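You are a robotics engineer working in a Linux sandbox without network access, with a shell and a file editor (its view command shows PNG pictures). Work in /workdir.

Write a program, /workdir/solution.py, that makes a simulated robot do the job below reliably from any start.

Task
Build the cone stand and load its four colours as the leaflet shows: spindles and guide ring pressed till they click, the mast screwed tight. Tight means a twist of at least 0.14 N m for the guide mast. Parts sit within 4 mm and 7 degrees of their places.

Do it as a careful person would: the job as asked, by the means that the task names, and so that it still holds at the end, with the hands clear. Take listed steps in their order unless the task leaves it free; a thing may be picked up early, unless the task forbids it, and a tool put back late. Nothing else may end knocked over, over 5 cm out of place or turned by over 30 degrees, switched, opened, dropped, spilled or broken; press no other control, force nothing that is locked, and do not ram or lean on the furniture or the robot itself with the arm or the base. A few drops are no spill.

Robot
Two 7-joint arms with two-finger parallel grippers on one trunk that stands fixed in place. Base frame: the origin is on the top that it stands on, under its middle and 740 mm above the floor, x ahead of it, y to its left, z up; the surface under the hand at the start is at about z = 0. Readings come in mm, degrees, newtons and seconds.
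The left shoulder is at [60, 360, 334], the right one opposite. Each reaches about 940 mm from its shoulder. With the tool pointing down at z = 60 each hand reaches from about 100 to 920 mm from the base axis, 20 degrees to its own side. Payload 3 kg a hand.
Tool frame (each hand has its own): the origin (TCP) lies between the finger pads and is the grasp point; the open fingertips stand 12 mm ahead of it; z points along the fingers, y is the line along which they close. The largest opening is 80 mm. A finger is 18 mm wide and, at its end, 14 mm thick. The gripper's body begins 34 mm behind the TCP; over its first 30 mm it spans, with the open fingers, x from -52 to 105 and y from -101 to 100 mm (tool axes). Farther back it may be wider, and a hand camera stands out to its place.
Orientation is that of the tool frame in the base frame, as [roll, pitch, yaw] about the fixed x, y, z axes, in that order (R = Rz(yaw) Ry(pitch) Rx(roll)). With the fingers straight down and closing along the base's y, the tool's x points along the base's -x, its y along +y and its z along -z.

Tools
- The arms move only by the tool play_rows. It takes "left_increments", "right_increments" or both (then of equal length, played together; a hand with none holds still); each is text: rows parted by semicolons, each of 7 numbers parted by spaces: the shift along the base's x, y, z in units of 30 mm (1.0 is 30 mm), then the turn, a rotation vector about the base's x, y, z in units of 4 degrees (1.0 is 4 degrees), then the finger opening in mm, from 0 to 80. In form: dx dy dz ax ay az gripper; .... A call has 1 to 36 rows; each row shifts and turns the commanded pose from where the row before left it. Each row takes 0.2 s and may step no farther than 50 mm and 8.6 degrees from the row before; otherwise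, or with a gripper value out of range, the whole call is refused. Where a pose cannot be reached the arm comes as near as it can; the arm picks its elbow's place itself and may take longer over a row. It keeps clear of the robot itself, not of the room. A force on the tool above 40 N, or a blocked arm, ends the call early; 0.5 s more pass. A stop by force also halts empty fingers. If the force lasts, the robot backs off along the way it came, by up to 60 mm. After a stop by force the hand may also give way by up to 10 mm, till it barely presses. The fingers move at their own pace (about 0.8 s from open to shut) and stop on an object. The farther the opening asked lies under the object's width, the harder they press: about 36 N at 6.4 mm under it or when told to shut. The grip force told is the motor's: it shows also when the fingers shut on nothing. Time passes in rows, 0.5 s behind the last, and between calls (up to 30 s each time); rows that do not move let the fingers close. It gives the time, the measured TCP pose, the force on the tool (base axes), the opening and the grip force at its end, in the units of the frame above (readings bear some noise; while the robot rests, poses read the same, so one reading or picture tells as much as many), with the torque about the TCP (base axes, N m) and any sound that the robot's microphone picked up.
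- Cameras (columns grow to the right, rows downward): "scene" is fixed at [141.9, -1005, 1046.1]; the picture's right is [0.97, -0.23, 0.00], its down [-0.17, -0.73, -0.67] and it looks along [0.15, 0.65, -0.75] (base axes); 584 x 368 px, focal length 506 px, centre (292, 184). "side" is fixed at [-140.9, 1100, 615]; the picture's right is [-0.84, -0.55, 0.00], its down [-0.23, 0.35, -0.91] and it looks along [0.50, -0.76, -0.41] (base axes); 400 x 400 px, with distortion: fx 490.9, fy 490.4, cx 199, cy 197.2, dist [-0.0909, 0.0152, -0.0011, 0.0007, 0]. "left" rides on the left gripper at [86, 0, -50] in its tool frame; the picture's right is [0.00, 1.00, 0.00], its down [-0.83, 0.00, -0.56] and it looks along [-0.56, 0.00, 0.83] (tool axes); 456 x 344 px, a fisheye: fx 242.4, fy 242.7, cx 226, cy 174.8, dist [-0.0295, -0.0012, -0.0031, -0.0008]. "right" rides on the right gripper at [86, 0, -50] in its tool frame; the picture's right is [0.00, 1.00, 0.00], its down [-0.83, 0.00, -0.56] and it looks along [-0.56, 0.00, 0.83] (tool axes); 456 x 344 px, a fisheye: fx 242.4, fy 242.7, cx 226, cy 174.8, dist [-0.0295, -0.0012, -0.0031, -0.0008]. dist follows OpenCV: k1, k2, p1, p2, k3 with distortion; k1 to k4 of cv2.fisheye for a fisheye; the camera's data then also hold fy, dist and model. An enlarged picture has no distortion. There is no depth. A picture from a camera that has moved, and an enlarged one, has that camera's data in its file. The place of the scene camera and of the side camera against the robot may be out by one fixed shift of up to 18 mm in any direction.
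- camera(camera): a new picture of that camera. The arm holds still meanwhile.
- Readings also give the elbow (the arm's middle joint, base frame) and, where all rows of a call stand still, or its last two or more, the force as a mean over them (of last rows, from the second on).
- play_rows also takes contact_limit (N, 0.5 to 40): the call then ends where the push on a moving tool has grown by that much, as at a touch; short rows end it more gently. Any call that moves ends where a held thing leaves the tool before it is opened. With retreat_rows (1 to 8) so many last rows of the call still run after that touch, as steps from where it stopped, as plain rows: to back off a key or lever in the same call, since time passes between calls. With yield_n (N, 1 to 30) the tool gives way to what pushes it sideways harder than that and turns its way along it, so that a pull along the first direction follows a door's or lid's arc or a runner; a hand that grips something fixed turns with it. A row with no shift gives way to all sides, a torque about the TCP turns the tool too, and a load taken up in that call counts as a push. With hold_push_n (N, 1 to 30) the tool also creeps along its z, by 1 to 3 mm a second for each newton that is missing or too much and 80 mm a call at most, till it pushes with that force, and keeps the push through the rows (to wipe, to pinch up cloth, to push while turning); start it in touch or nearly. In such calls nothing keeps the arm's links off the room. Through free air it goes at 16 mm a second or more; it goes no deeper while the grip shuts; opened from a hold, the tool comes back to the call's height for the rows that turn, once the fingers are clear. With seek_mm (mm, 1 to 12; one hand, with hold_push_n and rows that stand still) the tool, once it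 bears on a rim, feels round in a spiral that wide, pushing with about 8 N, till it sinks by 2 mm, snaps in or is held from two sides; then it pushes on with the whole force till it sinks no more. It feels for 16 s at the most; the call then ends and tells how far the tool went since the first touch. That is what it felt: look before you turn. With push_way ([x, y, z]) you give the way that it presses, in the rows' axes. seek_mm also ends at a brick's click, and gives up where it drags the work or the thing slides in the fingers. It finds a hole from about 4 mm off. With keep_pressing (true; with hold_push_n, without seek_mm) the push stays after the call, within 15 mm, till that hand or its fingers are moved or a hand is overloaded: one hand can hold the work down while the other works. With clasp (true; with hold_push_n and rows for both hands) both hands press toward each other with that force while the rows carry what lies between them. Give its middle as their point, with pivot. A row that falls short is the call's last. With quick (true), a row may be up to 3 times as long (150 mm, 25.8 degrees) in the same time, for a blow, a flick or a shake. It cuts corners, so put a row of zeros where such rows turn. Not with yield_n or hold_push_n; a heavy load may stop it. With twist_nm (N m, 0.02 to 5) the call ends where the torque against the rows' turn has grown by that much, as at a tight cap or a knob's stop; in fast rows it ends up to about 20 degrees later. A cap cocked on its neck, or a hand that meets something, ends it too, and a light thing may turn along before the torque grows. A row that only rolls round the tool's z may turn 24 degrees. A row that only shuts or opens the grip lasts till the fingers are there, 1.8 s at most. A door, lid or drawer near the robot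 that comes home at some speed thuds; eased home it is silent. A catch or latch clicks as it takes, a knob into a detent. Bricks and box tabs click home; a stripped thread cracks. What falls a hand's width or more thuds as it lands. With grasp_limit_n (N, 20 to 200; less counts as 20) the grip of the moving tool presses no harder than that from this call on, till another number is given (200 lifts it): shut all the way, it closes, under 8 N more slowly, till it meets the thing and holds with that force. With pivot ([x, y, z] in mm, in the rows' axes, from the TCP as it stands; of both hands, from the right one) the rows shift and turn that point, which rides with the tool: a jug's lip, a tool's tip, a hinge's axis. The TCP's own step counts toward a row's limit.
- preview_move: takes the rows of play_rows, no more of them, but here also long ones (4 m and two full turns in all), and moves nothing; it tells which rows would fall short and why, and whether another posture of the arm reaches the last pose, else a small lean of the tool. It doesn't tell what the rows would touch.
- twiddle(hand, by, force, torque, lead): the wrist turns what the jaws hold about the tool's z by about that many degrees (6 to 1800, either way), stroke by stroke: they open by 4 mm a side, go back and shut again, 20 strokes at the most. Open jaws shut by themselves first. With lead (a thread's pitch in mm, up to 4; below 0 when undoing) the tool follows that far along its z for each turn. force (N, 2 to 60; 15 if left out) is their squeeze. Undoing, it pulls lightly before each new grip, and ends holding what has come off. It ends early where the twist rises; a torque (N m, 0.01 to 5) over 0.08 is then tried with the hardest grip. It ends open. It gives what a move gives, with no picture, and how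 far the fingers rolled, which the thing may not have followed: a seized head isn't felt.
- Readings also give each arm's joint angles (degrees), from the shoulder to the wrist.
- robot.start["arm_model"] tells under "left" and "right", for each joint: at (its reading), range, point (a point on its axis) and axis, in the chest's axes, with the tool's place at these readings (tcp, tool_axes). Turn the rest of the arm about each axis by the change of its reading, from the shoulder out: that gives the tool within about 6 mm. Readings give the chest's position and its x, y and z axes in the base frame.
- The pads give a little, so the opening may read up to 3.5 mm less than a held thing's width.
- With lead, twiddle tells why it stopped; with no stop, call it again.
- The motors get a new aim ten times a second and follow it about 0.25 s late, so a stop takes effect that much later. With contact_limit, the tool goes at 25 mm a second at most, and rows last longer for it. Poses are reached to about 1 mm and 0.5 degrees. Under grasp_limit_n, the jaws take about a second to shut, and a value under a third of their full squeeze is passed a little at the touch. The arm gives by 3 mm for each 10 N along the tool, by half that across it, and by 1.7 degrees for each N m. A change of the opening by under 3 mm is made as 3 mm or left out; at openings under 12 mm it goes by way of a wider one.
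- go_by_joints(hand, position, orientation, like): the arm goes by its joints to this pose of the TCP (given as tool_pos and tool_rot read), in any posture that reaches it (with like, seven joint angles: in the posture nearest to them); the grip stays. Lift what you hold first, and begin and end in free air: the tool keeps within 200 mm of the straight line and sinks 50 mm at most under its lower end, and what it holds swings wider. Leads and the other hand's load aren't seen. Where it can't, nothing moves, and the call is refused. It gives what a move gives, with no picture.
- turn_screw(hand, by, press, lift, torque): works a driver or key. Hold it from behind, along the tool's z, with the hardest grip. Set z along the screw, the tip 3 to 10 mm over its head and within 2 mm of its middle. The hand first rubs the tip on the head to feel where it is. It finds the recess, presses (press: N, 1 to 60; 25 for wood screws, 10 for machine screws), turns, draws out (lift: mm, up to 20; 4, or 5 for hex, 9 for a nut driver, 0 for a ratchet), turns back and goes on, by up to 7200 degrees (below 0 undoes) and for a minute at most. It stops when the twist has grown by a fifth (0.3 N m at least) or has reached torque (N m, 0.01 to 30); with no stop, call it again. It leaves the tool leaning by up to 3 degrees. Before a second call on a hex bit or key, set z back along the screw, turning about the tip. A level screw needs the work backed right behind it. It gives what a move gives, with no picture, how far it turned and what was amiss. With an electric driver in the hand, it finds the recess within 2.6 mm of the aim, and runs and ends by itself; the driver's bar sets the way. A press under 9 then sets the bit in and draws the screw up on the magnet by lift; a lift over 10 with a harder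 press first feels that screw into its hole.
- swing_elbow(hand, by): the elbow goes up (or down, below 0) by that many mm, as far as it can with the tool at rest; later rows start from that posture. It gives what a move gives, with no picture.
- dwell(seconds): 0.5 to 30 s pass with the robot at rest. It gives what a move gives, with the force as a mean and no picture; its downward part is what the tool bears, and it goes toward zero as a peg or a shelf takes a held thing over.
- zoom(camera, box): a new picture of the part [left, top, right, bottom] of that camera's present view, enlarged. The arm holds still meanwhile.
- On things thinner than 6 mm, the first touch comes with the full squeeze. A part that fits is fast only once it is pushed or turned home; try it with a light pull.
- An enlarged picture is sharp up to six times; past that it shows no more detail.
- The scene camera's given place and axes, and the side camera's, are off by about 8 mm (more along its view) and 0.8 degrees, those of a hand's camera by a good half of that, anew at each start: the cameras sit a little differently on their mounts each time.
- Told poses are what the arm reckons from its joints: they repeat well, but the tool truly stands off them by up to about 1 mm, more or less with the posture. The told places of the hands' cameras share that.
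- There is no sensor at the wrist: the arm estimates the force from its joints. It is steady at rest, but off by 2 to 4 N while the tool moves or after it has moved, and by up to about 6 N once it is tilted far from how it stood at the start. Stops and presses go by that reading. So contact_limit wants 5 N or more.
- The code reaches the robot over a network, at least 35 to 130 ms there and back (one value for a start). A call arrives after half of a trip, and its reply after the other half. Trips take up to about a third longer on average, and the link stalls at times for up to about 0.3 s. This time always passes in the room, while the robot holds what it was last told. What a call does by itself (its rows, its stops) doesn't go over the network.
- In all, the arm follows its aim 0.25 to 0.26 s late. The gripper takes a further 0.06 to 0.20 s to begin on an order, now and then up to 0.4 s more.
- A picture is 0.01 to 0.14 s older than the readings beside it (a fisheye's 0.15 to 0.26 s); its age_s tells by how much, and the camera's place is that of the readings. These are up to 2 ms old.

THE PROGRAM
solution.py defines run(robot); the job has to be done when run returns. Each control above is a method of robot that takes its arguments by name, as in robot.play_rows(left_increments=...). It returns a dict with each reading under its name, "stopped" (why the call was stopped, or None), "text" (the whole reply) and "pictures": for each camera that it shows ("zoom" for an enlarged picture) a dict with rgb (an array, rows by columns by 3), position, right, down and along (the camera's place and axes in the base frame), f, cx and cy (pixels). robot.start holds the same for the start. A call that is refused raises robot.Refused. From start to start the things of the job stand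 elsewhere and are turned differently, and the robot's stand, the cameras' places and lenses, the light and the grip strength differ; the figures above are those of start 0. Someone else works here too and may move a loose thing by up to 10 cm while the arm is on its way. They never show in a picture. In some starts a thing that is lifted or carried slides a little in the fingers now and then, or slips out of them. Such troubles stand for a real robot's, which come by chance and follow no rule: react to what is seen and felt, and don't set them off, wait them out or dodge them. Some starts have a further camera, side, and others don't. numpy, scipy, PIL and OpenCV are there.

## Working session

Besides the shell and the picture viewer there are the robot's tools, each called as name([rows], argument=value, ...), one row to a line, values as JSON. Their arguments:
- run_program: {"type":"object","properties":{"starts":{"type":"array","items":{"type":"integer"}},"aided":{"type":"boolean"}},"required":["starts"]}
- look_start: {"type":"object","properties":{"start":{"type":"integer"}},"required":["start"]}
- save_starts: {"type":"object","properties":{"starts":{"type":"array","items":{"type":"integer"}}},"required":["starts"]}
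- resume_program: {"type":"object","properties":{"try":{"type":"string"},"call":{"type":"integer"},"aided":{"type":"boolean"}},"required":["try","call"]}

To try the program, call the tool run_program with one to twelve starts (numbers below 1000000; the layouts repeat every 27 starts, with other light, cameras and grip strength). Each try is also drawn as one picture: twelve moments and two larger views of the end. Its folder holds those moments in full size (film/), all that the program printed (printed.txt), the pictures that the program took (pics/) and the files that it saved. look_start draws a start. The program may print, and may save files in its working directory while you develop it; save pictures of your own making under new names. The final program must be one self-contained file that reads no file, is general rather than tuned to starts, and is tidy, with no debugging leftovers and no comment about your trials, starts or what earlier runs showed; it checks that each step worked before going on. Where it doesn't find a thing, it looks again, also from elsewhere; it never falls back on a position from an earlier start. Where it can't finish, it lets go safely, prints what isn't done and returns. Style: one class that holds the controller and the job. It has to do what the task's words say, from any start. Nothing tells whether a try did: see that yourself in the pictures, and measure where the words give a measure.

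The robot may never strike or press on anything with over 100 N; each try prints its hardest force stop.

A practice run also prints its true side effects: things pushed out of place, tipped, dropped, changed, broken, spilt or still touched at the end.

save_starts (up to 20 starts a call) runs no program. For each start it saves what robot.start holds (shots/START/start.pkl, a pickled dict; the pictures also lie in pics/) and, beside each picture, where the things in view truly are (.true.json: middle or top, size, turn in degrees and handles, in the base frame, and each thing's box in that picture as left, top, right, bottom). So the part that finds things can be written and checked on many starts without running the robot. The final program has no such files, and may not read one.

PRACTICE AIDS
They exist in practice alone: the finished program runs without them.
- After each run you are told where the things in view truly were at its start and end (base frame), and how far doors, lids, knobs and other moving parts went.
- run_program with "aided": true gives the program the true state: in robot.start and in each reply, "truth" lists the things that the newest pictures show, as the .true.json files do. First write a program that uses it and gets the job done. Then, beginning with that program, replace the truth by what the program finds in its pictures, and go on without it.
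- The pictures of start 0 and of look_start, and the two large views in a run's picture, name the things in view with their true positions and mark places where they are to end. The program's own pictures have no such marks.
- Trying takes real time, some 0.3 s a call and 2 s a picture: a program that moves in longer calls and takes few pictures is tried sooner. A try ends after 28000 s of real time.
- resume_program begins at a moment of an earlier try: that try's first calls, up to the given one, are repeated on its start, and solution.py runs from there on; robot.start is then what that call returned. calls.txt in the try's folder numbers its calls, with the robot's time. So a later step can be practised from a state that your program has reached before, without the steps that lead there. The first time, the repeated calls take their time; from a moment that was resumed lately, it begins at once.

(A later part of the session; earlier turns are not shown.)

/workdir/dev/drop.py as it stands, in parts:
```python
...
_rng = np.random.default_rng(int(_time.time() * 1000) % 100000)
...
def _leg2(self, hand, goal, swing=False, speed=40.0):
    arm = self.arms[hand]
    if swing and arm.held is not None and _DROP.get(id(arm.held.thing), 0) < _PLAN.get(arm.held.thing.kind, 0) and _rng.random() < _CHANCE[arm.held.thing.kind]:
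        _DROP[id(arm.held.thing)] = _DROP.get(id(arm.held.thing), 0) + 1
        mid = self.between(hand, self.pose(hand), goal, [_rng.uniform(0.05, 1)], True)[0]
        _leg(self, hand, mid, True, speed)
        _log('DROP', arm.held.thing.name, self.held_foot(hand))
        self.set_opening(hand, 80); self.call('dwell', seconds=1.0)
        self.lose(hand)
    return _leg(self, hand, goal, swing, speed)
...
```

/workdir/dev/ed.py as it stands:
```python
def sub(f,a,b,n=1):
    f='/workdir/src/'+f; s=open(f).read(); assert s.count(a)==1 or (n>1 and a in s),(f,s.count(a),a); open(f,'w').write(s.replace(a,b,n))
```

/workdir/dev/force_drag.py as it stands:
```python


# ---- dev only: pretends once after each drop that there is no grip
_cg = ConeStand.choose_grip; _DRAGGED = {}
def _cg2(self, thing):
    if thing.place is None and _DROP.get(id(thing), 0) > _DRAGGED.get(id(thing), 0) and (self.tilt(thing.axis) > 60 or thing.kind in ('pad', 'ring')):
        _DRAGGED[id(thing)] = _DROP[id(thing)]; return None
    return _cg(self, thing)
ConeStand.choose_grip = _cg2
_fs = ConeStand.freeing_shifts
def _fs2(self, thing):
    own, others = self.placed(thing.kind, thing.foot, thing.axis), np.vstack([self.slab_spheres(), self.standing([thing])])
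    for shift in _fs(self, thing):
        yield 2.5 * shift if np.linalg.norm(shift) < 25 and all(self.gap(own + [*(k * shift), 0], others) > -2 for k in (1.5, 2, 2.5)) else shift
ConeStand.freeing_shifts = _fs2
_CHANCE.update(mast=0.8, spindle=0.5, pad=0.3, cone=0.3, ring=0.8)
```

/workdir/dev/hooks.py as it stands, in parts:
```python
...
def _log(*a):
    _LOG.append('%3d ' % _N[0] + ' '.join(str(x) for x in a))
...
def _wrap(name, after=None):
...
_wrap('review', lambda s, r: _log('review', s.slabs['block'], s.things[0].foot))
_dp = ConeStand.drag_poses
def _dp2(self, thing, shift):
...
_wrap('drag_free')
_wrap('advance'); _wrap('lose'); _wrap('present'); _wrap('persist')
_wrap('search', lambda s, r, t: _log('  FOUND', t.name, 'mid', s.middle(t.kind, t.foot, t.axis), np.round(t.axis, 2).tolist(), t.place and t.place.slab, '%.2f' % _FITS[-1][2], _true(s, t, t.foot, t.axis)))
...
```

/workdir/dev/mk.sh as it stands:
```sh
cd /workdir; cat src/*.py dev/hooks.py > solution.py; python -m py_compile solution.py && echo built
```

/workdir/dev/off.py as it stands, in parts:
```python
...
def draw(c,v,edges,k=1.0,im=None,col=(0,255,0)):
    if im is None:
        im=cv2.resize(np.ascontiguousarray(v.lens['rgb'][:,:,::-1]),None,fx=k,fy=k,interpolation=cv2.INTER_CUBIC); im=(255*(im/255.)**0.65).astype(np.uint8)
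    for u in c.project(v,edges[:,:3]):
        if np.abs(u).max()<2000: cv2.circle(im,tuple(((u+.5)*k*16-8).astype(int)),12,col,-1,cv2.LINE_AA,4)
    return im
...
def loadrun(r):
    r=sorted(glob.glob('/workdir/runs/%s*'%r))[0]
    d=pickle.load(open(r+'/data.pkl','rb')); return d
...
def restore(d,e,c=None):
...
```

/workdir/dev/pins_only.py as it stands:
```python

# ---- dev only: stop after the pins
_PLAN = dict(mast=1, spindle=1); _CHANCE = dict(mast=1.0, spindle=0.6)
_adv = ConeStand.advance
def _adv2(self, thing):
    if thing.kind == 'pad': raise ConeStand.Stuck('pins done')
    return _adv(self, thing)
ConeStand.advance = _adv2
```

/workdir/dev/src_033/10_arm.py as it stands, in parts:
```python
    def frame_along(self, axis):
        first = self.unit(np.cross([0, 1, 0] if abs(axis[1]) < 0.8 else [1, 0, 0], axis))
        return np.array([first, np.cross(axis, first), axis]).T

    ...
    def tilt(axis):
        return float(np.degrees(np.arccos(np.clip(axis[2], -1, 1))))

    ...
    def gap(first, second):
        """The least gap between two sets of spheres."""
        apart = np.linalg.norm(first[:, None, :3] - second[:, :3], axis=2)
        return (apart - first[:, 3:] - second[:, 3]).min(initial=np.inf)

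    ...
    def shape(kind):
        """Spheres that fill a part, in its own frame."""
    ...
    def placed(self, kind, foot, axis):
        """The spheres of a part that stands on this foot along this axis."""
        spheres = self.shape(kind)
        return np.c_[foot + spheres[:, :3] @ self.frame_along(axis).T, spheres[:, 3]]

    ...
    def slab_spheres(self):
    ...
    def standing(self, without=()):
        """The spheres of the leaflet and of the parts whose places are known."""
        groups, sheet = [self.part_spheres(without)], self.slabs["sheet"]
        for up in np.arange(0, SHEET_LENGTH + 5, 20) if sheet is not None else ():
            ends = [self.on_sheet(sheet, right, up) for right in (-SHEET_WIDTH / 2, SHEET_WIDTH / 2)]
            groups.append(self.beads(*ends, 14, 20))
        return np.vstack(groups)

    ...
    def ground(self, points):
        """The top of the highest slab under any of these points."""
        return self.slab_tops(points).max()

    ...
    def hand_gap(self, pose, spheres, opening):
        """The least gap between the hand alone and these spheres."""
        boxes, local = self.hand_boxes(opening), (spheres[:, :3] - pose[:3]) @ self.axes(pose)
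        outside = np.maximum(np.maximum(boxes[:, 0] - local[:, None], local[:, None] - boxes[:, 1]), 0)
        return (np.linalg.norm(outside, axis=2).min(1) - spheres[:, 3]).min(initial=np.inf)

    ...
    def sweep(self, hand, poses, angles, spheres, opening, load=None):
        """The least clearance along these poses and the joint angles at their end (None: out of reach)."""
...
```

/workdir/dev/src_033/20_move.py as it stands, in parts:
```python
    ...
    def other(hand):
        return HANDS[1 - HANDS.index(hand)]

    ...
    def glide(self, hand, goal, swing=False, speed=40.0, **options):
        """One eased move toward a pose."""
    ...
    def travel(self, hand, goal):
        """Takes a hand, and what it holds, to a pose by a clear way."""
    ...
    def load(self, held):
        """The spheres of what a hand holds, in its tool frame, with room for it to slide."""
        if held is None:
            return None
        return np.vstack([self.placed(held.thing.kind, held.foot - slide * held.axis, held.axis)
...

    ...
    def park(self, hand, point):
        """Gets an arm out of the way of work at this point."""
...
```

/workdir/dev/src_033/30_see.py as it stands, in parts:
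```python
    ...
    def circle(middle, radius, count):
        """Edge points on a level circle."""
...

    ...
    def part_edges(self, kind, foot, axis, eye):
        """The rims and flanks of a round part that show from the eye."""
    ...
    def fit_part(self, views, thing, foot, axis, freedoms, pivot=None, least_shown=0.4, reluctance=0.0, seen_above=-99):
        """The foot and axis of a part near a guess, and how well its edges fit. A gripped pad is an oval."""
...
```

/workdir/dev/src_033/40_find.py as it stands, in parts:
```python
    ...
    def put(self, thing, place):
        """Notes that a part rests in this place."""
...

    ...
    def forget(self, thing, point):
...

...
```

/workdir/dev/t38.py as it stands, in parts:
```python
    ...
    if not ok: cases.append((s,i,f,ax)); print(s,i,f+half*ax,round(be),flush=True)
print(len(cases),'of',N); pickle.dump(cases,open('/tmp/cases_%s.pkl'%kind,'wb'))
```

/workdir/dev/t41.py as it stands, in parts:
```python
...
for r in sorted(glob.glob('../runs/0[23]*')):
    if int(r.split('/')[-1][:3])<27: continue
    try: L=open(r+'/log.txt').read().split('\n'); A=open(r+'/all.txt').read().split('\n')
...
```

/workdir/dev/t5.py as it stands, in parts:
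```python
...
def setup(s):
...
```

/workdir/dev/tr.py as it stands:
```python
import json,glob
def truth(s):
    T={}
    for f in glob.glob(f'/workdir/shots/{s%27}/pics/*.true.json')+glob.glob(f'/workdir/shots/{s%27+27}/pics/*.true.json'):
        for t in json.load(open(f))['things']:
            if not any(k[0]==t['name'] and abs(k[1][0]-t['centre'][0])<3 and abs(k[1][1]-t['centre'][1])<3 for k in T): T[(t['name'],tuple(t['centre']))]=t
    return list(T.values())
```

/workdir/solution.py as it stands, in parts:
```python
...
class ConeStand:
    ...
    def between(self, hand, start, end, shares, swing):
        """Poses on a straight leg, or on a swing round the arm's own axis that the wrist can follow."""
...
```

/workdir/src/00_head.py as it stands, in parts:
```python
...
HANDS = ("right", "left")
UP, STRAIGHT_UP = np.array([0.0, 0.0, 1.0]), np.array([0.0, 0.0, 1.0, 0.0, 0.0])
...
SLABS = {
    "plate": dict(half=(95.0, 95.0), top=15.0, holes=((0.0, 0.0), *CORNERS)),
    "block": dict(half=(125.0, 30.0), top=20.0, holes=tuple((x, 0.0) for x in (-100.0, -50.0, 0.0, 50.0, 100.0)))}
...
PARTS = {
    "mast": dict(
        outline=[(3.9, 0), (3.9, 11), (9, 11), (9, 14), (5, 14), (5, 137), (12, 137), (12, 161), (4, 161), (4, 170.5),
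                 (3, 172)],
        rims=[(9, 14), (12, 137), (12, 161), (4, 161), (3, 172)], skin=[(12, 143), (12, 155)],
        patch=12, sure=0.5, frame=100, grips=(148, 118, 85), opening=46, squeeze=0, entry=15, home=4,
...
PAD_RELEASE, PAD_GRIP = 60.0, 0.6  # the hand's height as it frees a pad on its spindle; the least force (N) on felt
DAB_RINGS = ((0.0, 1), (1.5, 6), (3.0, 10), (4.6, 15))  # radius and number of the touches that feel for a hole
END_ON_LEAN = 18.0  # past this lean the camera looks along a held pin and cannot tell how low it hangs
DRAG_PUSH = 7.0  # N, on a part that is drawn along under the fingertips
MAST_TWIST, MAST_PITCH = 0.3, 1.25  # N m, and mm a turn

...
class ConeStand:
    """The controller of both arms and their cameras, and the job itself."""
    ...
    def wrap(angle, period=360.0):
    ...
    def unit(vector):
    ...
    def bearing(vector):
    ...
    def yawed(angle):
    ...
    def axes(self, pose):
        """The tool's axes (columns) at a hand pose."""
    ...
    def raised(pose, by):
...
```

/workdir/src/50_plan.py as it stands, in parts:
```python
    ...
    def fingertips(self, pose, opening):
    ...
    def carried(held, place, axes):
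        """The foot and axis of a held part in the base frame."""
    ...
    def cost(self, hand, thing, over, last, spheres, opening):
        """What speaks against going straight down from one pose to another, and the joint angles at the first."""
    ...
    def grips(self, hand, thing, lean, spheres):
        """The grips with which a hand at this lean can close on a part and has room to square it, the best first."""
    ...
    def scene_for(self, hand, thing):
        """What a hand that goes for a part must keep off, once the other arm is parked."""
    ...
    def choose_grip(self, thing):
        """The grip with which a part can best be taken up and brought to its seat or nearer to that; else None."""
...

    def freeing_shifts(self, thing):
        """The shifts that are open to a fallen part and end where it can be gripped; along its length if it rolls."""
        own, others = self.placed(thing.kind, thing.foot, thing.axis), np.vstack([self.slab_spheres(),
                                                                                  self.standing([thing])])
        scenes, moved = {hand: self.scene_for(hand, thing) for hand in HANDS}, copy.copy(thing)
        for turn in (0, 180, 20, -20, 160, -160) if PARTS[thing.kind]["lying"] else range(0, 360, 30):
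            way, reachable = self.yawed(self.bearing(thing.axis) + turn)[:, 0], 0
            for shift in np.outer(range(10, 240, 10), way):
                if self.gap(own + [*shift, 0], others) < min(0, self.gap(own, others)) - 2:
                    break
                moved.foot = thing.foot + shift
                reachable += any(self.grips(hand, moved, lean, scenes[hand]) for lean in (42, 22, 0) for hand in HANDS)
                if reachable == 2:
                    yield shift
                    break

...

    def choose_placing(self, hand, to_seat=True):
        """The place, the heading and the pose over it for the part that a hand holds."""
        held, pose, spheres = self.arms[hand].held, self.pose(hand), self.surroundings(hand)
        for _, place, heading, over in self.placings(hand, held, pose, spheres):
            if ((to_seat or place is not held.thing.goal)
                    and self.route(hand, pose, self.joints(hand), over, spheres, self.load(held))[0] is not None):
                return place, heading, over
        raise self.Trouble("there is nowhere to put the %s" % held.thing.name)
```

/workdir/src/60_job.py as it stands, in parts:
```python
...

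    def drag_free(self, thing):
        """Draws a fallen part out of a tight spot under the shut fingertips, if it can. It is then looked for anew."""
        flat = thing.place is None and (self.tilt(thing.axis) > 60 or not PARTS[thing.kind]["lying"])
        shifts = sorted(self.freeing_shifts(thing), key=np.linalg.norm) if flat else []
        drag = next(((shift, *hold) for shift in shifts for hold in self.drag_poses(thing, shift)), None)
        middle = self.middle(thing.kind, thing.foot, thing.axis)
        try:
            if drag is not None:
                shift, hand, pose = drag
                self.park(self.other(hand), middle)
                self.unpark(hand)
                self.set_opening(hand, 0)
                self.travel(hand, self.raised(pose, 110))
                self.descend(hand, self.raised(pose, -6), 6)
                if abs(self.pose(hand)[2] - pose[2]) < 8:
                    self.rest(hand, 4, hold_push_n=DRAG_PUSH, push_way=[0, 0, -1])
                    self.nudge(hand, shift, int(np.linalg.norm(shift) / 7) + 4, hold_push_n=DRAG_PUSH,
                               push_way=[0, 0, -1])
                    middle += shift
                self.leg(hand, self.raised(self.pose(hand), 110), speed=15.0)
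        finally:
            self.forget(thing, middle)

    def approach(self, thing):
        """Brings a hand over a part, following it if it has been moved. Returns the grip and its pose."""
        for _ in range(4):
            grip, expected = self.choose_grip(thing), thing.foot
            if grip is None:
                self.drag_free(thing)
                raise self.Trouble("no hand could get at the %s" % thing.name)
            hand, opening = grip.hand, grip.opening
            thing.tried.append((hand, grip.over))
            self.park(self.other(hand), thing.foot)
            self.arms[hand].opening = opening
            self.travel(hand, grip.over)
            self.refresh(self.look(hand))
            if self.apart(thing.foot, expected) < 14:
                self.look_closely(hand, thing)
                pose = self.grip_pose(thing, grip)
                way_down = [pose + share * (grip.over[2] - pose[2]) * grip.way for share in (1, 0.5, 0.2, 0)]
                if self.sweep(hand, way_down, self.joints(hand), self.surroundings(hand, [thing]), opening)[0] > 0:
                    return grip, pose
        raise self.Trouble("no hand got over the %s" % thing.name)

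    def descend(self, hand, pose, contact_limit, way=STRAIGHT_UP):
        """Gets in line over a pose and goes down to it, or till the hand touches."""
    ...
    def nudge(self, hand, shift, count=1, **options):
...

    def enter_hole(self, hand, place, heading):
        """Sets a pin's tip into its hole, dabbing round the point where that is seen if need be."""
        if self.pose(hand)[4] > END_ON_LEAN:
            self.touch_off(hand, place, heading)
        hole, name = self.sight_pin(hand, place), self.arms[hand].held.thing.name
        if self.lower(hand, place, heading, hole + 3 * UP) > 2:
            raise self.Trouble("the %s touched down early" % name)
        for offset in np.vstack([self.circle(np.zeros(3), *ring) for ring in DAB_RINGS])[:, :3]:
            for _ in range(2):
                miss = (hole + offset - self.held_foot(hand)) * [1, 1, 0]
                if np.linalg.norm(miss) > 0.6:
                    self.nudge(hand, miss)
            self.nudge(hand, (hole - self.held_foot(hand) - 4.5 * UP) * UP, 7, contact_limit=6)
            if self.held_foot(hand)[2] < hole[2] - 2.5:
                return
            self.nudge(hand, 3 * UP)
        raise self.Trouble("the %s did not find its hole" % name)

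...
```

```bash
cd /workdir; python3 - <<'E'
import sys; sys.path.insert(0,'dev')
from ed import sub
s=open('src/50_plan.py').read()
a=s.index('    def freeing_shifts'); b=s.index('    def choose_placing')
s=s[:a]+'''    def push_ways(self, thing):
        """The ways to push a fallen part: any if it is flat, else along its length or a slab's edge that guides it."""
        if not PARTS[thing.kind]["lying"]:
            return range(0, 360, 30)
        own = self.bearing(thing.axis)
        guides = [self.wrap(self.slabs[name][2] - own, 90) for name in SLABS]
        return [own + turn + back for turn in (0, *guides) for back in (0, 180) if abs(turn) < 25]

    def freeing_shifts(self, thing):
        """The shifts that are open to a fallen part and end where it can be gripped."""
        own, moved = self.placed(thing.kind, thing.foot, thing.axis), copy.copy(thing)
        others = np.vstack([self.slab_spheres(), self.standing([thing])])
        scenes = {hand: self.scene_for(hand, thing) for hand in HANDS}
        for way in self.push_ways(thing):
            reachable = 0
            for shift in np.outer(range(10, 240, 10), self.yawed(way)[:, 0]):
                if self.gap(own + [*shift, 0], others) < min(0, self.gap(own, others)) - 3:
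                    break
                moved.foot = thing.foot + shift
                reachable += any(self.grips(hand, moved, lean, scenes[hand]) for lean in (42, 22, 0) for hand in HANDS)
                if reachable == 2:
                    yield shift
                    break

    def push_points(self, thing, way):
        """Where the fingertips may take on a part: low behind it, or else bearing on its top."""
        own = self.placed(thing.kind, thing.foot, thing.axis)
        rear = min(own, key=lambda sphere: sphere[:3] @ way - sphere[3])
        behind = (rear[:3] - (rear[3] + 24) * way) * [1, 1, 0] + (self.ground(rear[None, :3]) + 3.5) * UP
        return [behind], own[::2, :3] + (own[::2, 3:] - 4) * UP

    def push_poses(self, thing, points, stroke):
        """The hands and poses that put the fingertips at one of these points and have room all through a stroke."""
        steps, aside = np.linspace(0, np.r_[stroke, 0, 0], 9), np.cross(self.unit(stroke), UP)
        turns = sorted(range(0, 360, 15), key=lambda turn: abs(self.wrap(turn, 90)))
        for lean, hand in itertools.product((0, 12, -12, 24, -24, 36, -36, 50), HANDS):
            spheres = self.scene_for(hand, thing)
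            near = spheres[np.linalg.norm(spheres[:, :3] - thing.foot, axis=1) < 330 + np.linalg.norm(stroke)]
            for turn, offset, point in itertools.product(turns, (0, 4, -4, 8, -8), points):
                pose = np.array([0, 0, 0, self.bearing(stroke) + turn, lean], float)
                pose[:3] = point + offset * aside - self.axes(pose) @ [-9 * np.sign(lean), 0, 12]
                if (all(self.hand_gap(one, near, PUSH_OPENING) > 1
                        and self.ground(self.fingertips(one, PUSH_OPENING)) < point[2] for one in pose + steps)
                        and self.cost(hand, thing, self.raised(pose, 110), pose, spheres, PUSH_OPENING)[0] < np.inf
                        and self.sweep(hand, pose + steps, None, spheres, PUSH_OPENING)[0] > 1):
                    yield hand, pose

    def choose_push(self, thing):
        """The hand, its pose and its stroke that bring a fallen part all or some of the way to a grip; else None."""
        shifts = sorted(self.freeing_shifts(thing), key=np.linalg.norm)
        strokes = shifts + [45 * self.unit(shift) for shift in shifts if np.linalg.norm(shift) > 45]
        for side, stroke in itertools.product((0, 1), strokes):
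            for hand, pose in self.push_poses(thing, self.push_points(thing, self.unit(stroke))[side], stroke):
                return hand, pose, stroke
        return None

'''+s[b:]
open('src/50_plan.py','w').write(s)
s=open('src/60_job.py').read()
a=s.index('    def drag_free'); b=s.index('    def approach')
s=s[:a]+'''    def push_free(self, thing):
        """Pushes a fallen part out of a tight spot with the fingertips, if it can. It is then looked for anew."""
        fallen = thing.place is None and (self.tilt(thing.axis) > 60 or not PARTS[thing.kind]["lying"])
        push, middle = self.choose_push(thing) if fallen else None, self.middle(thing.kind, thing.foot, thing.axis)
        if push is not None:
            hand, pose, stroke = push
            self.park(self.other(hand), middle)
            self.arms[hand].opening = PUSH_OPENING
            self.travel(hand, self.raised(pose, 110))
            self.descend(hand, pose, 6)
            if self.pose(hand)[2] < pose[2] + 8:
                bear_down = np.clip(self.pose(hand)[2] - pose[2] - 1, 0, 2.5)
                self.nudge(hand, -bear_down * UP)
                self.glide(hand, self.pose(hand) + np.r_[stroke, 0, 0], contact_limit=15)
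                middle += stroke
            self.glide(hand, self.raised(self.pose(hand), 110), speed=15.0)
        self.forget(thing, middle)

'''+s[b:]
s=s.replace('self.drag_free(thing)','self.push_free(thing)')
open('src/60_job.py','w').write(s)
sub('00_head.py','DRAG_PUSH = 7.0  # N, on a part that is drawn along under the fingertips\n','PUSH_OPENING = 4.0  # the opening of fingers that push a part\n')
sub('00_head.py','DAB_RINGS = ((0.0, 1), (1.5, 6), (3.0, 10), (4.6, 15))  # radius and number of the touches that feel for a hole','DAB_STEP, DAB_COUNT = 1.6, 37  # the spacing and the number of the touches that feel for a hole')
sub('60_job.py','''        for offset in np.vstack([self.circle(np.zeros(3), *ring) for ring in DAB_RINGS])[:, :3]:
''','''        for offset in self.dabs(self.pose(hand)):
''')
sub('60_job.py','''    def enter_hole(self, hand, place, heading):
''','''    def dabs(self, pose):
        """Offsets at which to feel for a hole. The more a hand leans, the less sure its camera is along its heading."""
        grid = DAB_STEP * np.array([(x + y % 2 / 2, 0.87 * y, 0) for x in range(-8, 9) for y in range(-4, 5)])
        order = np.argsort(np.linalg.norm(grid / [1 + (pose[4] / 32) ** 2, 1, 1], axis=1))
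        return grid[order[:DAB_COUNT]] @ self.yawed(pose[3]).T

    def enter_hole(self, hand, place, heading):
''')
s=open('dev/hooks.py').read()
a=s.index('_dp = ConeStand.drag_poses'); b=s.index("_wrap('advance');")
s=s[:a]+"_wrap('choose_push', lambda s, r, t: _log('  PUSH', t.name, s.middle(t.kind, t.foot, t.axis), r))\n_wrap('push_free')\n"+s[b:]
open('dev/hooks.py','w').write(s)
E
cat > dev/t42.py <<'E'
from off import *
for run,n,kind,foot,ax in (('032_start5',127,'mast',[411.8,114.1,9.7],[.86,.51,.01]),('032_start6',583,'spindle',[399.3,51.8,23.1],[.7,-.71,-.03]),('034_start6',154,'mast',[417.2,143.1,8.2],[-1,.09,.02]),('034_start6',637,'spindle',[381.3,143.2,10.],[-1,-.06,-.04])):
    d=loadrun(run); foot=np.array(foot); ax=np.array(ax); ax/=np.linalg.norm(ax)
    c,v=restore(d,[e for e in d['views'] if e['n']<=n][-1])
    for a in c.arms.values(): a.opening=80.
    th=[t for t in c.things if t.kind==kind and t.foot is None][0]; th.foot,th.axis=foot,ax
    for k in range(5):
        t0=time.time(); print(run,kind,th.foot,list(c.freeing_shifts(th))); r=c.choose_push(th); print('   ',r,'%.0fs'%(time.time()-t0),flush=True)
        if r is None: break
        th.foot=th.foot+r[2]*(1-8/np.linalg.norm(r[2]))
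        if c.choose_grip(th): print('    gripped'); break
E
cd dev; python3 t42.py
```

```text
032_start5 mast [411.8 114.1   9.7] [array([34.41, 20.4 ,  0.  ])]
    ('right', array([431.04, 120.86,  23.9 , 150.67,   0.  ]), array([34.41, 20.4 ,  0.  ])) 2s
032_start5 mast [439.32 130.42   9.7 ] [array([17.2, 10.2,  0. ])]
    ('right', array([418.88, 118.3 ,  18.5 ,  30.67,  36.  ]), array([17.2, 10.2,  0. ])) 2s
032_start5 mast [449.65 136.54   9.7 ] [array([17.2, 10.2,  0. ])]
    ('right', array([431.04, 120.86,  15.5 , 150.67,   0.  ]), array([17.2, 10.2,  0. ])) 2s
032_start5 mast [459.97 142.66   9.7 ] [array([17.2, 10.2,  0. ]), array([-17.2, -10.2,   0. ])]
    ('right', array([439.32, 130.42,  15.5 , 150.67,   0.  ]), array([17.2, 10.2,  0. ])) 1s
    gripped
032_start6 spindle [399.3  51.8  23.1] [array([ 21.06, -21.36,   0.  ]), array([-42.12,  42.73,   0.  ])]
    None 18s
034_start6 mast [417.2 143.1   8.2] [array([-99.6 ,   8.96,   0.  ]), array([-99.86,   5.36,   0.  ])]
    ('right', array([434.46, 137.53,  17.11, 174.86,  12.  ]), array([-44.82,   4.03,   0.  ])) 5s
034_start6 mast [380.35 146.42   8.2 ] [array([-69.72,   6.27,   0.  ]), array([-69.62,   7.3 ,   0.  ]), array([-69.9 ,   3.75,   0.  ])]
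    ('left', array([403.61, 136.51,  18.5 , 429.86,  36.  ]), array([-69.72,   6.27,   0.  ])) 5s
    gripped
034_start6 spindle [381.3 143.2  10. ] [array([-79.86,  -4.79,   0.  ]), array([-139.2,   14.9,    0. ]), array([-89.98,   1.7 ,   0.  ])]
    ('right', array([413.02, 148.5 ,  17.11, 343.92,  12.  ]), array([-89.98,   1.7 ,   0.  ])) 6s
    gripped
```

```bash
cd /workdir/dev; cat > t40.py <<'E'
from t5 import *
kind=sys.argv[1]; n=0; ok=0
for s,i,f,ax in pickle.load(open('/tmp/cases_%s.pkl'%kind,'rb'))[:int(sys.argv[2])]:
    c=setup(s); th=c.things[i]
    for t in c.things[:i]: c.put(t,t.goal)
    th.place=None; th.foot,th.axis=f,ax; c.arms['left'].facing=0.
    t0=time.time(); r=c.choose_push(th); n+=1; ok+=r is not None
    print(s,i,c.middle(kind,f,ax),round(c.bearing(ax)),r and '%s %s %s %.0f %.0f'%(r[2][:2],r[0],'top' if r[1][2]-12>c.middle(kind,f,ax)[2]-1 else 'behind',c.wrap(r[1][3]-c.bearing(r[2])),r[1][4]),'%.0fs'%(time.time()-t0),flush=True)
print(ok,'of',n)
E
(timeout 570 python3 t40.py spindle 58 > /tmp/s3.txt & (timeout 200 python3 t40.py mast 20 > /tmp/m3.txt; timeout 200 python3 t40.py pad 13 > /tmp/p3.txt; timeout 170 python3 t40.py cone 13 > /tmp/c3.txt) & wait); for f in s3 m3 p3 c3; do echo $f $(wc -l < /tmp/$f.txt) behind $(grep -c behind /tmp/$f.txt) top $(grep -c top /tmp/$f.txt) none $(grep -c None /tmp/$f.txt); done; grep -h None /tmp/s3.txt
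```

```text
s3 59 behind 44 top 7 none 7
m3 21 behind 12 top 5 none 3
p3 9 behind 0 top 6 none 3
c3 14 behind 10 top 1 none 2
23 4 [344. -40.  23.] -41 None 24s
22 4 [279.  10.  23.] 91 None 52s
7 1 [316. 128.   8.] -143 None 0s
24 3 [311.  42.  23.] -14 None 34s
5 4 [297.  37.  23.] -63 None 11s
23 3 [375.  25.  23.] 117 None 22s
5 4 [305.  27.  23.] 140 None 11s
```

```bash
cd /workdir; python3 - <<'E'
s=open('dev/drop.py').read()
s=s.replace("""        mid = self.between(hand, self.pose(hand), goal, [_rng.uniform(0.05, 1)], True)[0]
""","""        mids = self.between(hand, self.pose(hand), goal, _rng.uniform(0.05, 1, 20), True)
        mid = next((m for m in mids if _GUTTER and not self.ground(m[None, :3])), mids[0])
""")+"_GUTTER = False\n"
open('dev/drop.py','w').write(s)
s=open('dev/force_drag.py').read()
s=s[:s.index('_CHANCE.update')]+"_GUTTER = True\n"
open('dev/force_drag.py','w').write(s)
E
cat src/*.py dev/hooks.py dev/drop.py dev/pins_only.py dev/force_drag.py > solution.py; python3 -c "import solution"
```

```text
(no output)
```

run_program(starts=[5,6,7,12])

```text
start 5: the program ran to its end; ended at 885 s after 478 calls; force stops 0; side effects: none; picture: runs/035_start5/film.png
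truly, at the start (base frame, mm): cone stand base middle [310.0, 38.0, 8.0], turned -93.0 degrees; felt pad middle [230.0, 306.0, 5.0], turned -83.0 degrees; red embroidery cone middle [399.0, -155.0, 50.0], turned -66.0 degrees; felt pad middle [283.0, 408.0, 5.0], turned -78.0 degrees; yellow embroidery cone middle [201.0, -241.0, 50.0], turned -101.0 degrees; felt pad middle [498.0, 301.0, 5.0], turned -66.0 degrees; green embroidery cone middle [356.0, -250.0, 50.0], turned -117.0 degrees; felt pad middle [500.0, 398.0, 5.0], turned -81.0 degrees; blue embroidery cone middle [215.0, -112.0, 50.0], turned -76.0 degrees; cone spindle middle [293.0, 215.0, 52.0], turned -91.0 degrees; cone spindle middle [343.0, 214.0, 52.0], turned -91.0 degrees; cone spindle middle [393.0, 213.0, 52.0], turned -91.0 degrees; cone spindle middle [443.0, 212.0, 52.0], turned -91.0 degrees; guide mast middle [493.0, 211.0, 95.0], turned -91.0 degrees; guide ring middle [328.0, -436.0, 13.0], turned -56.0 degrees; cone stand leaflet middle [574.0, -56.0, 133.0], turned -94.0 degrees
truly, at the end (base frame, mm): cone stand base middle [310.0, 38.0, 8.0], turned -93.0 degrees; felt pad middle [230.0, 306.0, 5.0], turned -83.0 degrees; red embroidery cone middle [399.0, -155.0, 50.0], turned -66.0 degrees; felt pad middle [283.0, 408.0, 5.0], turned -78.0 degrees; yellow embroidery cone middle [201.0, -241.0, 50.0], turned -101.0 degrees; felt pad middle [498.0, 301.0, 5.0], turned -66.0 degrees; green embroidery cone middle [356.0, -250.0, 50.0], turned -117.0 degrees; felt pad middle [500.0, 398.0, 5.0], turned -81.0 degrees; blue embroidery cone middle [215.0, -112.0, 50.0], turned -76.0 degrees; cone spindle middle [258.0, -10.0, 47.0], turned -111.0 degrees; cone spindle middle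 [263.0, 90.0, 47.0], turned 42.0 degrees; cone spindle middle [357.0, -15.0, 47.0], turned -93.0 degrees; cone spindle middle [362.0, 85.0, 47.0], turned 15.0 degrees; guide mast middle [310.0, 38.0, 90.0], turned -94.0 degrees; guide ring middle [328.0, -436.0, 13.0], turned -56.0 degrees; yarn cake middle [740.0, 379.0, 550.0], turned -93.0 degrees
Trying again: the guide mast slipped out of the right hand
Trying again: the spindle slipped out of the left hand
Trying again: the spindle slipped out of the right hand
Stopping: pins done
Not done: felt pad, felt pad, felt pad, felt pad, red cone, yellow cone, green cone, blue cone, guide ring

start 6: the program ran to its end; ended at 1318 s after 689 calls; force stops 0; side effects: none; picture: runs/035_start6/film.png
truly, at the start (base frame, mm): cone stand base middle [362.0, 31.0, 8.0], turned -96.0 degrees; felt pad middle [254.0, 301.0, 5.0], turned -102.0 degrees; red embroidery cone middle [435.0, -173.0, 50.0], turned -64.0 degrees; felt pad middle [290.0, 399.0, 5.0], turned -108.0 degrees; yellow embroidery cone middle [176.0, -244.0, 50.0], turned -106.0 degrees; felt pad middle [453.0, 305.0, 5.0], turned -122.0 degrees; green embroidery cone middle [291.0, -245.0, 50.0], turned -79.0 degrees; felt pad middle [489.0, 397.0, 5.0], turned -73.0 degrees; blue embroidery cone middle [156.0, -61.0, 50.0], turned -93.0 degrees; cone spindle middle [221.0, 203.0, 52.0], turned -94.0 degrees; cone spindle middle [271.0, 200.0, 52.0], turned -94.0 degrees; cone spindle middle [321.0, 197.0, 52.0], turned -94.0 degrees; cone spindle middle [371.0, 194.0, 52.0], turned -94.0 degrees; guide mast middle [421.0, 191.0, 95.0], turned -94.0 degrees; guide ring middle [228.0, -408.0, 13.0], turned -88.0 degrees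; cone stand leaflet middle [590.0, -50.0, 133.0], turned -90.0 degrees
truly, at the end (base frame, mm): cone stand base middle [362.0, 31.0, 8.0], turned -96.0 degrees; felt pad middle [254.0, 301.0, 5.0], turned -102.0 degrees; red embroidery cone middle [435.0, -173.0, 50.0], turned -64.0 degrees; felt pad middle [290.0, 399.0, 5.0], turned -108.0 degrees; yellow embroidery cone middle [176.0, -244.0, 50.0], turned -106.0 degrees; felt pad middle [453.0, 305.0, 5.0], turned -122.0 degrees; green embroidery cone middle [291.0, -245.0, 50.0], turned -79.0 degrees; felt pad middle [489.0, 397.0, 5.0], turned -73.0 degrees; blue embroidery cone middle [156.0, -61.0, 50.0], turned -93.0 degrees; cone spindle middle [307.0, -14.0, 47.0], turned -141.0 degrees; cone spindle middle [318.0, 86.0, 47.0], turned 39.0 degrees; cone spindle middle [407.0, -24.0, 47.0], turned -100.0 degrees; cone spindle middle [417.0, 75.0, 47.0], turned 34.0 degrees; guide mast middle [362.0, 31.0, 90.0], turned -102.0 degrees; guide ring middle [228.0, -408.0, 13.0], turned -88.0 degrees; yarn cake middle [740.0, 379.0, 550.0], turned -93.0 degrees
Trying again: the guide mast slipped out of the right hand
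Trying again: no hand could get at the guide mast
Trying again: the spindle slipped out of the left hand
Trying again: no hand could get at the spindle
Trying again: the spindle slipped out of the right hand
Trying again: no hand could get at the spindle
Stopping: pins done
Not done: felt pad, felt pad, felt pad, felt pad, red cone, yellow cone, green cone, blue cone, guide ring

start 7: the program ran to its end; ended at 1548 s after 863 calls; force stops 0; side effects: none; picture: runs/035_start7/film.png
truly, at the start (base frame, mm): cone stand base middle [292.0, -2.0, 8.0], turned -108.0 degrees; felt pad middle [305.0, 312.0, 5.0], turned -100.0 degrees; red embroidery cone middle [445.0, -190.0, 50.0], turned -68.0 degrees; felt pad middle [217.0, 313.0, 5.0], turned -80.0 degrees; yellow embroidery cone middle [198.0, -245.0, 50.0], turned -95.0 degrees; felt pad middle [468.0, 309.0, 5.0], turned -88.0 degrees; green embroidery cone middle [409.0, -275.0, 50.0], turned -92.0 degrees; felt pad middle [499.0, 407.0, 5.0], turned -107.0 degrees; blue embroidery cone middle [296.0, -199.0, 50.0], turned -88.0 degrees; cone spindle middle [239.0, 176.0, 52.0], turned -79.0 degrees; cone spindle middle [288.0, 186.0, 52.0], turned -79.0 degrees; cone spindle middle [337.0, 195.0, 52.0], turned -79.0 degrees; cone spindle middle [386.0, 204.0, 52.0], turned -79.0 degrees; guide mast middle [435.0, 214.0, 95.0], turned -79.0 degrees; guide ring middle [224.0, -435.0, 13.0], turned -123.0 degrees; cone stand leaflet middle [658.0, 99.0, 133.0], turned -89.0 degrees
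truly, at the end (base frame, mm): cone stand base middle [292.0, -1.0, 8.0], turned -108.0 degrees; felt pad middle [305.0, 312.0, 5.0], turned -100.0 degrees; red embroidery cone middle [445.0, -190.0, 50.0], turned -68.0 degrees; felt pad middle [217.0, 313.0, 5.0], turned -80.0 degrees; yellow embroidery cone middle [198.0, -245.0, 50.0], turned -95.0 degrees; felt pad middle [468.0, 309.0, 5.0], turned -88.0 degrees; green embroidery cone middle [409.0, -275.0, 50.0], turned -92.0 degrees; felt pad middle [499.0, 407.0, 5.0], turned -107.0 degrees; blue embroidery cone middle [296.0, -199.0, 50.0], turned -88.0 degrees; cone spindle middle [229.0, -33.0, 47.0], turned -142.0 degrees; cone spindle middle [260.0, 62.0, 47.0], turned 26.0 degrees; cone spindle middle [323.0, -65.0, 47.0], turned 142.0 degrees; cone spindle middle [355.0, 30.0, 47.0], turned -77.0 degrees; guide mast middle [292.0, -1.0, 90.0], turned 99.0 degrees; guide ring middle [224.0, -435.0, 13.0], turned -123.0 degrees; cone stand leaflet middle [662.0, 99.0, 133.0], turned -90.0 degrees
Trying again: the guide mast slipped out of the right hand
Trying again: no hand could get at the guide mast
Trying again: the spindle slipped out of the left hand
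Trying again: no hand could get at the spindle
Trying again: the spindle slipped out of the right hand
Trying again: no hand could get at the spindle
Trying again: the spindle did not find its hole
Stopping: pins done
Not done: felt pad, felt pad, felt pad, felt pad, red cone, yellow cone, green cone, blue cone, guide ring

start 12: the program ran to its end; ended at 1008 s after 521 calls; force stops 0; side effects: none; picture: runs/035_start12/film.png
truly, at the start (base frame, mm): cone stand base middle [306.0, 11.0, 8.0], turned -98.0 degrees; felt pad middle [223.0, 284.0, 5.0], turned -83.0 degrees; red embroidery cone middle [436.0, -163.0, 50.0], turned -81.0 degrees; felt pad middle [303.0, 420.0, 5.0], turned -74.0 degrees; yellow embroidery cone middle [171.0, -239.0, 50.0], turned -113.0 degrees; felt pad middle [350.0, 299.0, 5.0], turned -103.0 degrees; green embroidery cone middle [402.0, -265.0, 50.0], turned -112.0 degrees; felt pad middle [456.0, 341.0, 5.0], turned -68.0 degrees; blue embroidery cone middle [282.0, -158.0, 50.0], turned -111.0 degrees; cone spindle middle [206.0, 196.0, 52.0], turned -92.0 degrees; cone spindle middle [256.0, 194.0, 52.0], turned -92.0 degrees; cone spindle middle [306.0, 192.0, 52.0], turned -92.0 degrees; cone spindle middle [356.0, 190.0, 52.0], turned -92.0 degrees; guide mast middle [406.0, 188.0, 95.0], turned -92.0 degrees; guide ring middle [276.0, -433.0, 13.0], turned -72.0 degrees; cone stand leaflet middle [629.0, -97.0, 133.0], turned -89.0 degrees
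truly, at the end (base frame, mm): cone stand base middle [305.0, 11.0, 8.0], turned -98.0 degrees; felt pad middle [223.0, 284.0, 5.0], turned -83.0 degrees; red embroidery cone middle [436.0, -163.0, 50.0], turned -81.0 degrees; felt pad middle [303.0, 420.0, 5.0], turned -74.0 degrees; yellow embroidery cone middle [171.0, -239.0, 50.0], turned -113.0 degrees; felt pad middle [350.0, 299.0, 5.0], turned -103.0 degrees; green embroidery cone middle [402.0, -265.0, 50.0], turned -112.0 degrees; felt pad middle [456.0, 341.0, 5.0], turned -68.0 degrees; blue embroidery cone middle [282.0, -158.0, 50.0], turned -111.0 degrees; cone spindle middle [206.0, 196.0, 52.0], turned -93.0 degrees; cone spindle middle [256.0, 194.0, 52.0], turned -93.0 degrees; cone spindle middle [306.0, 192.0, 52.0], turned -93.0 degrees; cone spindle middle [227.0, 140.0, 8.0], turned 64.0 degrees; guide mast middle [305.0, 11.0, 90.0], turned -115.0 degrees; guide ring middle [276.0, -433.0, 13.0], turned -72.0 degrees; ribbon reel middle [744.0, 380.0, 11.0], turned -80.0 degrees
Trying again: the guide mast slipped out of the right hand
Trying again: the spindle slipped out of the left hand
Trying again: no hand could get at the spindle
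Trying again: no hand could get at the spindle
Trying again: no hand could get at the spindle
Trying again: no hand could get at the spindle
Trying again: no hand could get at the spindle
Trying again: no hand could get at the spindle
Trying again: no hand could get at the spindle
Trying again: no hand could get at the spindle
Trying again: no hand could get at the spindle
Trying again: no hand could get at the spindle
Trying again: no hand could get at the spindle
Stopping: too many attempts at one step
Not done: spindle, spindle, spindle, spindle, felt pad, felt pad, felt pad, felt pad, red cone, yellow cone, green cone, blue cone, guide ring
```

```bash
cd /workdir; for s in 5 6 7 12; do echo == $s; grep  "DROP\|FOUND\|PUSH\|NO GRIP\|TROUBLE\|40 N" runs/035_start$s/log.txt | grep -v "slipped out\|no hand could" | sed -e 's/array//g' -e 's/  */ /g' | cut -c1-150 | head -40; done; cd dev; sed -i 's/<27: continue/<35: continue/' t41.py; python3 t41.py
```

```text
== 5
 90 DROP guide mast [415.3 141.1 57.1]
203 FOUND guide mast mid [421.5 142.6 86.4] [0.0, 0.0, 1.0] None 0.37 
248 DROP spindle [408.4 145.7 53.8]
278 FOUND spindle mid [409.3 147.7 32.8] [0.02, 0.02, 1.0] None 0.62 
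403 DROP spindle [296.6 160.8 137.6]
432 FOUND spindle mid [296.4 161.8 43.7] [0.0, 0.0, 1.0] None 0.49 
475 TROUBLE persist pins done fit 0.75
== 6
 90 DROP guide mast [411.8 152.3 60.1]
128 FOUND guide mast mid [399.5 53.7 23.1] [-0.11, -0.99, 0.06] None 0.75 
128 PUSH guide mast [399.5 53.7 23.1] ('right', ([387.3, -55.4, 30.5, 173.6, 0. ]), ([ 2.2, 19.9, 0. ]))
168 FOUND guide mast mid [400.5 65.4 29.5] [-0.12, -0.99, -0.03] None 0.60 
242 DROP spindle [396.8 148.3 107. ]
272 FOUND spindle mid [406.1 167. 25.4] [0.24, 0.97, -0.01] None 0.42 
272 PUSH spindle [406.1 167. 25.4] ('right', ([ 422.1, 232.5, 35.5, -103.8, 0. ]), ([ -4.8, -19.4, 0. ]))
325 FOUND spindle mid [405.2 163.7 24.5] [0.24, 0.97, 0.01] None 0.31 
452 DROP spindle [359.6 130.5 138. ]
480 FOUND spindle mid [366.9 158. 25.9] [-0.02, 0.98, 0.18] None 0.54 
480 PUSH spindle [366.9 158. 25.9] ('left', ([372.6, 86.7, 32.1, 316. , 12. ]), ([-0.4, 20. , 0. ]))
528 FOUND spindle mid [368.1 157.6 25.7] [-0.02, 0.99, 0.16] None 0.57 
685 TROUBLE persist pins done fit 0.61
== 7
 99 DROP guide mast [398.9 160.3 62.9]
136 FOUND guide mast mid [478.2 188.5 10.7] [0.96, 0.27, 0.02] None 0.71 
136 PUSH guide mast [478.2 188.5 10.7] ('right', ([ 509. , 197. , 25.2, -169.3, 0. ]), ([-19.7, -3.7, 0. ]))
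190 FOUND guide mast mid [461.4 184. 10.9] [0.96, 0.27, 0.02] None 0.69 
307 DROP spindle [356. 91.4 136.4]
335 FOUND spindle mid [347.5 70.3 22.2] [-0.33, -0.94, 0.0] None 0.75 
335 PUSH spindle [347.5 70.3 22.2] ('right', ([359.2, 101. , 40.3, -94.4, 24. ]), ([-16.6, -47.2, 0. ]))
379 FOUND spindle mid [342.3 58. 21.4] [-0.43, -0.9, 0.01] None 0.54 
546 DROP spindle [248.1 124.8 136.7]
574 FOUND spindle mid [335.9 127.7 8.5] [0.73, 0.68, -0.01] None 0.61 
574 PUSH spindle [335.9 127.7 8.5] ('right', ([327.1, 119.6, 24.1, 42.8, 0. ]), ([14.7, 13.6, 0. ]))
611 FOUND spindle mid [339.4 130.3 7.2] [0.73, 0.68, -0.01] None 0.62 
784 TROUBLE set_down the spindle did not find its hole fit 0.69
858 TROUBLE persist pins done fit 0.82
== 12
 90 DROP guide mast [377.1 138.4 57.9]
118 FOUND guide mast mid [377.2 138.4 86.7] [0.0, 0.0, 1.0] None 0.41 
173 DROP spindle [365. 114.8 77.2]
203 FOUND spindle mid [313.2 121.1 9. ] [-1.0, -0.09, -0.03] None 0.61 
203 PUSH spindle [313.2 121.1 9. ] ('right', ([246.3, 129.3, 17.1, 260.1, -12. ]), ([49.8, 4.4, 0. ]))
244 FOUND spindle mid [326.4 118.6 7.6] [-1.0, -0.06, -0.03] None 0.63 
244 NO GRIP spindle [368.3 121.2 8.8]
244 PUSH spindle [326.4 118.6 7.6] ('left', ([389.7, 121.5, 17.1, 307.1, -12. ]), ([-118.9, 16.5, 0. ]))
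309 FOUND spindle mid [226.4 139.3 8.3] [-0.84, 0.55, -0.01] None 0.63 
309 NO GRIP spindle [261.6 116.3 8.5]
309 PUSH spindle [226.4 139.3 8.3] None
335 FOUND spindle mid [226.4 139.1 7.6] [-0.84, 0.55, -0.01] None 0.70 
335 NO GRIP spindle [261.6 116.1 7.9]
335 PUSH spindle [226.4 139.1 7.6] None
361 FOUND spindle mid [226.4 139.3 8. ] [-0.84, 0.55, -0.0] None 0.83 
361 NO GRIP spindle [261.6 116.3 8. ]
361 PUSH spindle [226.4 139.3 8. ] None
387 FOUND spindle mid [226.3 139.1 8. ] [-0.84, 0.55, -0.01] None 0.64 
387 NO GRIP spindle [261.5 116.1 8.3]
387 PUSH spindle [226.3 139.1 8. ] None
413 FOUND spindle mid [226.5 139.2 8.1] [-0.84, 0.55, -0.01] None 0.84 
413 NO GRIP spindle [261.6 116.2 8.4]
413 PUSH spindle [226.5 139.2 8.1] None
439 FOUND spindle mid [226.3 139.3 8.1] [-0.84, 0.55, -0.0] None 0.64 
439 NO GRIP spindle [261.5 116.4 8.1]
439 PUSH spindle [226.3 139.3 8.1] None
465 FOUND spindle mid [226.4 139.3 7.6] [-0.84, 0.55, -0.01] None 0.84 
465 NO GRIP spindle [261.5 116.3 7.8]
465 PUSH spindle [226.4 139.3 7.6] None
491 FOUND spindle mid [226.4 139.3 7.9] [-0.84, 0.55, -0.0] None 0.82 
491 NO GRIP spindle [261.5 116.3 7.9]
491 PUSH spindle [226.4 139.3 7.9] None
517 FOUND spindle mid [226.4 139.2 8.1] [-0.84, 0.55, -0.01] None 0.71 
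517 NO GRIP spindle [261.5 116.2 8.5]
517 PUSH spindle [226.4 139.2 8.1] None
517 TROUBLE persist too many attempts at one step fit 0.71
lean -90 -30 n 7 first dab 0
    035_start6 208 mast plate -48 ok=1 touches 4 along -3.4 across -0.1
    035_start6 404 spindle block -44 ok=1 touches 14 along -5.9 across 0.3
    035_start6 601 spindle plate -44 ok=1 touches 11 along 3.1 across -1.4
    035_start7 480 spindle plate -45 ok=1 touches 14 along -5.9 across -0.7
    035_start7 784 spindle plate -53 ok=0 touches 37 along 9.8 across 2.3
    035_start7 817 spindle block -64 ok=1 touches 5 along -4.5 across 0.6
lean -30 -15 n 0 first dab 0
lean -15 -5 n 1 first dab 1
lean -5 5 n 2 first dab 0
lean 5 18 n 6 first dab 5
lean 18 60 n 3 first dab 3
```

```bash
cd /workdir/dev; cat > t43.py <<'E'
from off import *
ims=[]
for run,ns in (('035_start7',None),('035_start6',None)):
  d=loadrun(run)
  for e in d['views']:
    if e['tag']!='sight_pin': continue
    c,v=restore(d,e); h=e['hand']; held=c.arms[h].held
    if held.thing.kind!='spindle' or c.pose(h)[4]>-30: continue
    th=held.thing; foot,axis=c.carried(held,*v.tool)
    ray=c.unit(foot-v.eye); out=[]
    for dd in (-8,-6,-4,-2,0,2,4):
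        fr=c.frame_along(ray); f,a,s=c.fit_part([v],th,foot+dd*ray,axis,[[*(1.5*fr[:,0]),0,0,0],[*(1.5*fr[:,1]),0,0,0]],least_shown=0.15); out.append('%d:%.2f'%(dd,s))
    print(run,e['n'],h,'lean %.0f'%c.pose(h)[4],'dist %.0f'%np.linalg.norm(foot-v.eye),'ray z %.2f'%ray[2],' '.join(out),c.arms[h].camera_error)
    if len(ims)<3:
        im=draw(c,v,c.part_edges('spindle',foot,axis,v.eye),2.0); ims.append(im[im.shape[0]//2:,im.shape[1]//4:-im.shape[1]//4])
        p=[x for x in d['views'] if x['n']==e['n']-1][0]; c2,v2=restore(d,p); im=draw(c2,v2,c.part_edges('spindle',foot,axis,v.eye),2.0); ims.append(im[im.shape[0]//8:-im.shape[0]//8,im.shape[1]//3:-im.shape[1]//3])
grid(ims,4,'/tmp/a.png')
E
python3 t43.py
```

```text
035_start7 430 right lean -47 dist 110 ray z -0.37 -8:0.66 -6:0.80 -4:0.81 -2:0.83 0:0.82 2:0.79 4:0.75 [-3.94  4.6   4.18  0.23  0.1   0.11]
035_start7 661 right lean -59 dist 102 ray z -0.22 -8:0.64 -6:0.66 -4:0.67 -2:0.67 0:0.68 2:0.69 4:0.65 [-3.94  4.6   4.18  0.23  0.1   0.11]
035_start7 794 right lean -61 dist 91 ray z -0.21 -8:0.67 -6:0.73 -4:0.79 -2:0.82 0:0.83 2:0.81 4:0.78 [-3.94  4.6   4.18  0.23  0.1   0.11]
035_start6 355 right lean -43 dist 123 ray z -0.32 -8:0.78 -6:0.80 -4:0.80 -2:0.80 0:0.77 2:0.74 4:0.73 [ 4.15 -3.08 -7.05 -0.3  -0.04  0.44]
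035_start6 559 right lean -41 dist 122 ray z -0.44 -8:0.44 -6:0.47 -4:0.49 -2:0.54 0:0.55 2:0.59 4:0.64 [ 4.15 -3.08 -7.05 -0.3  -0.04  0.44]
```

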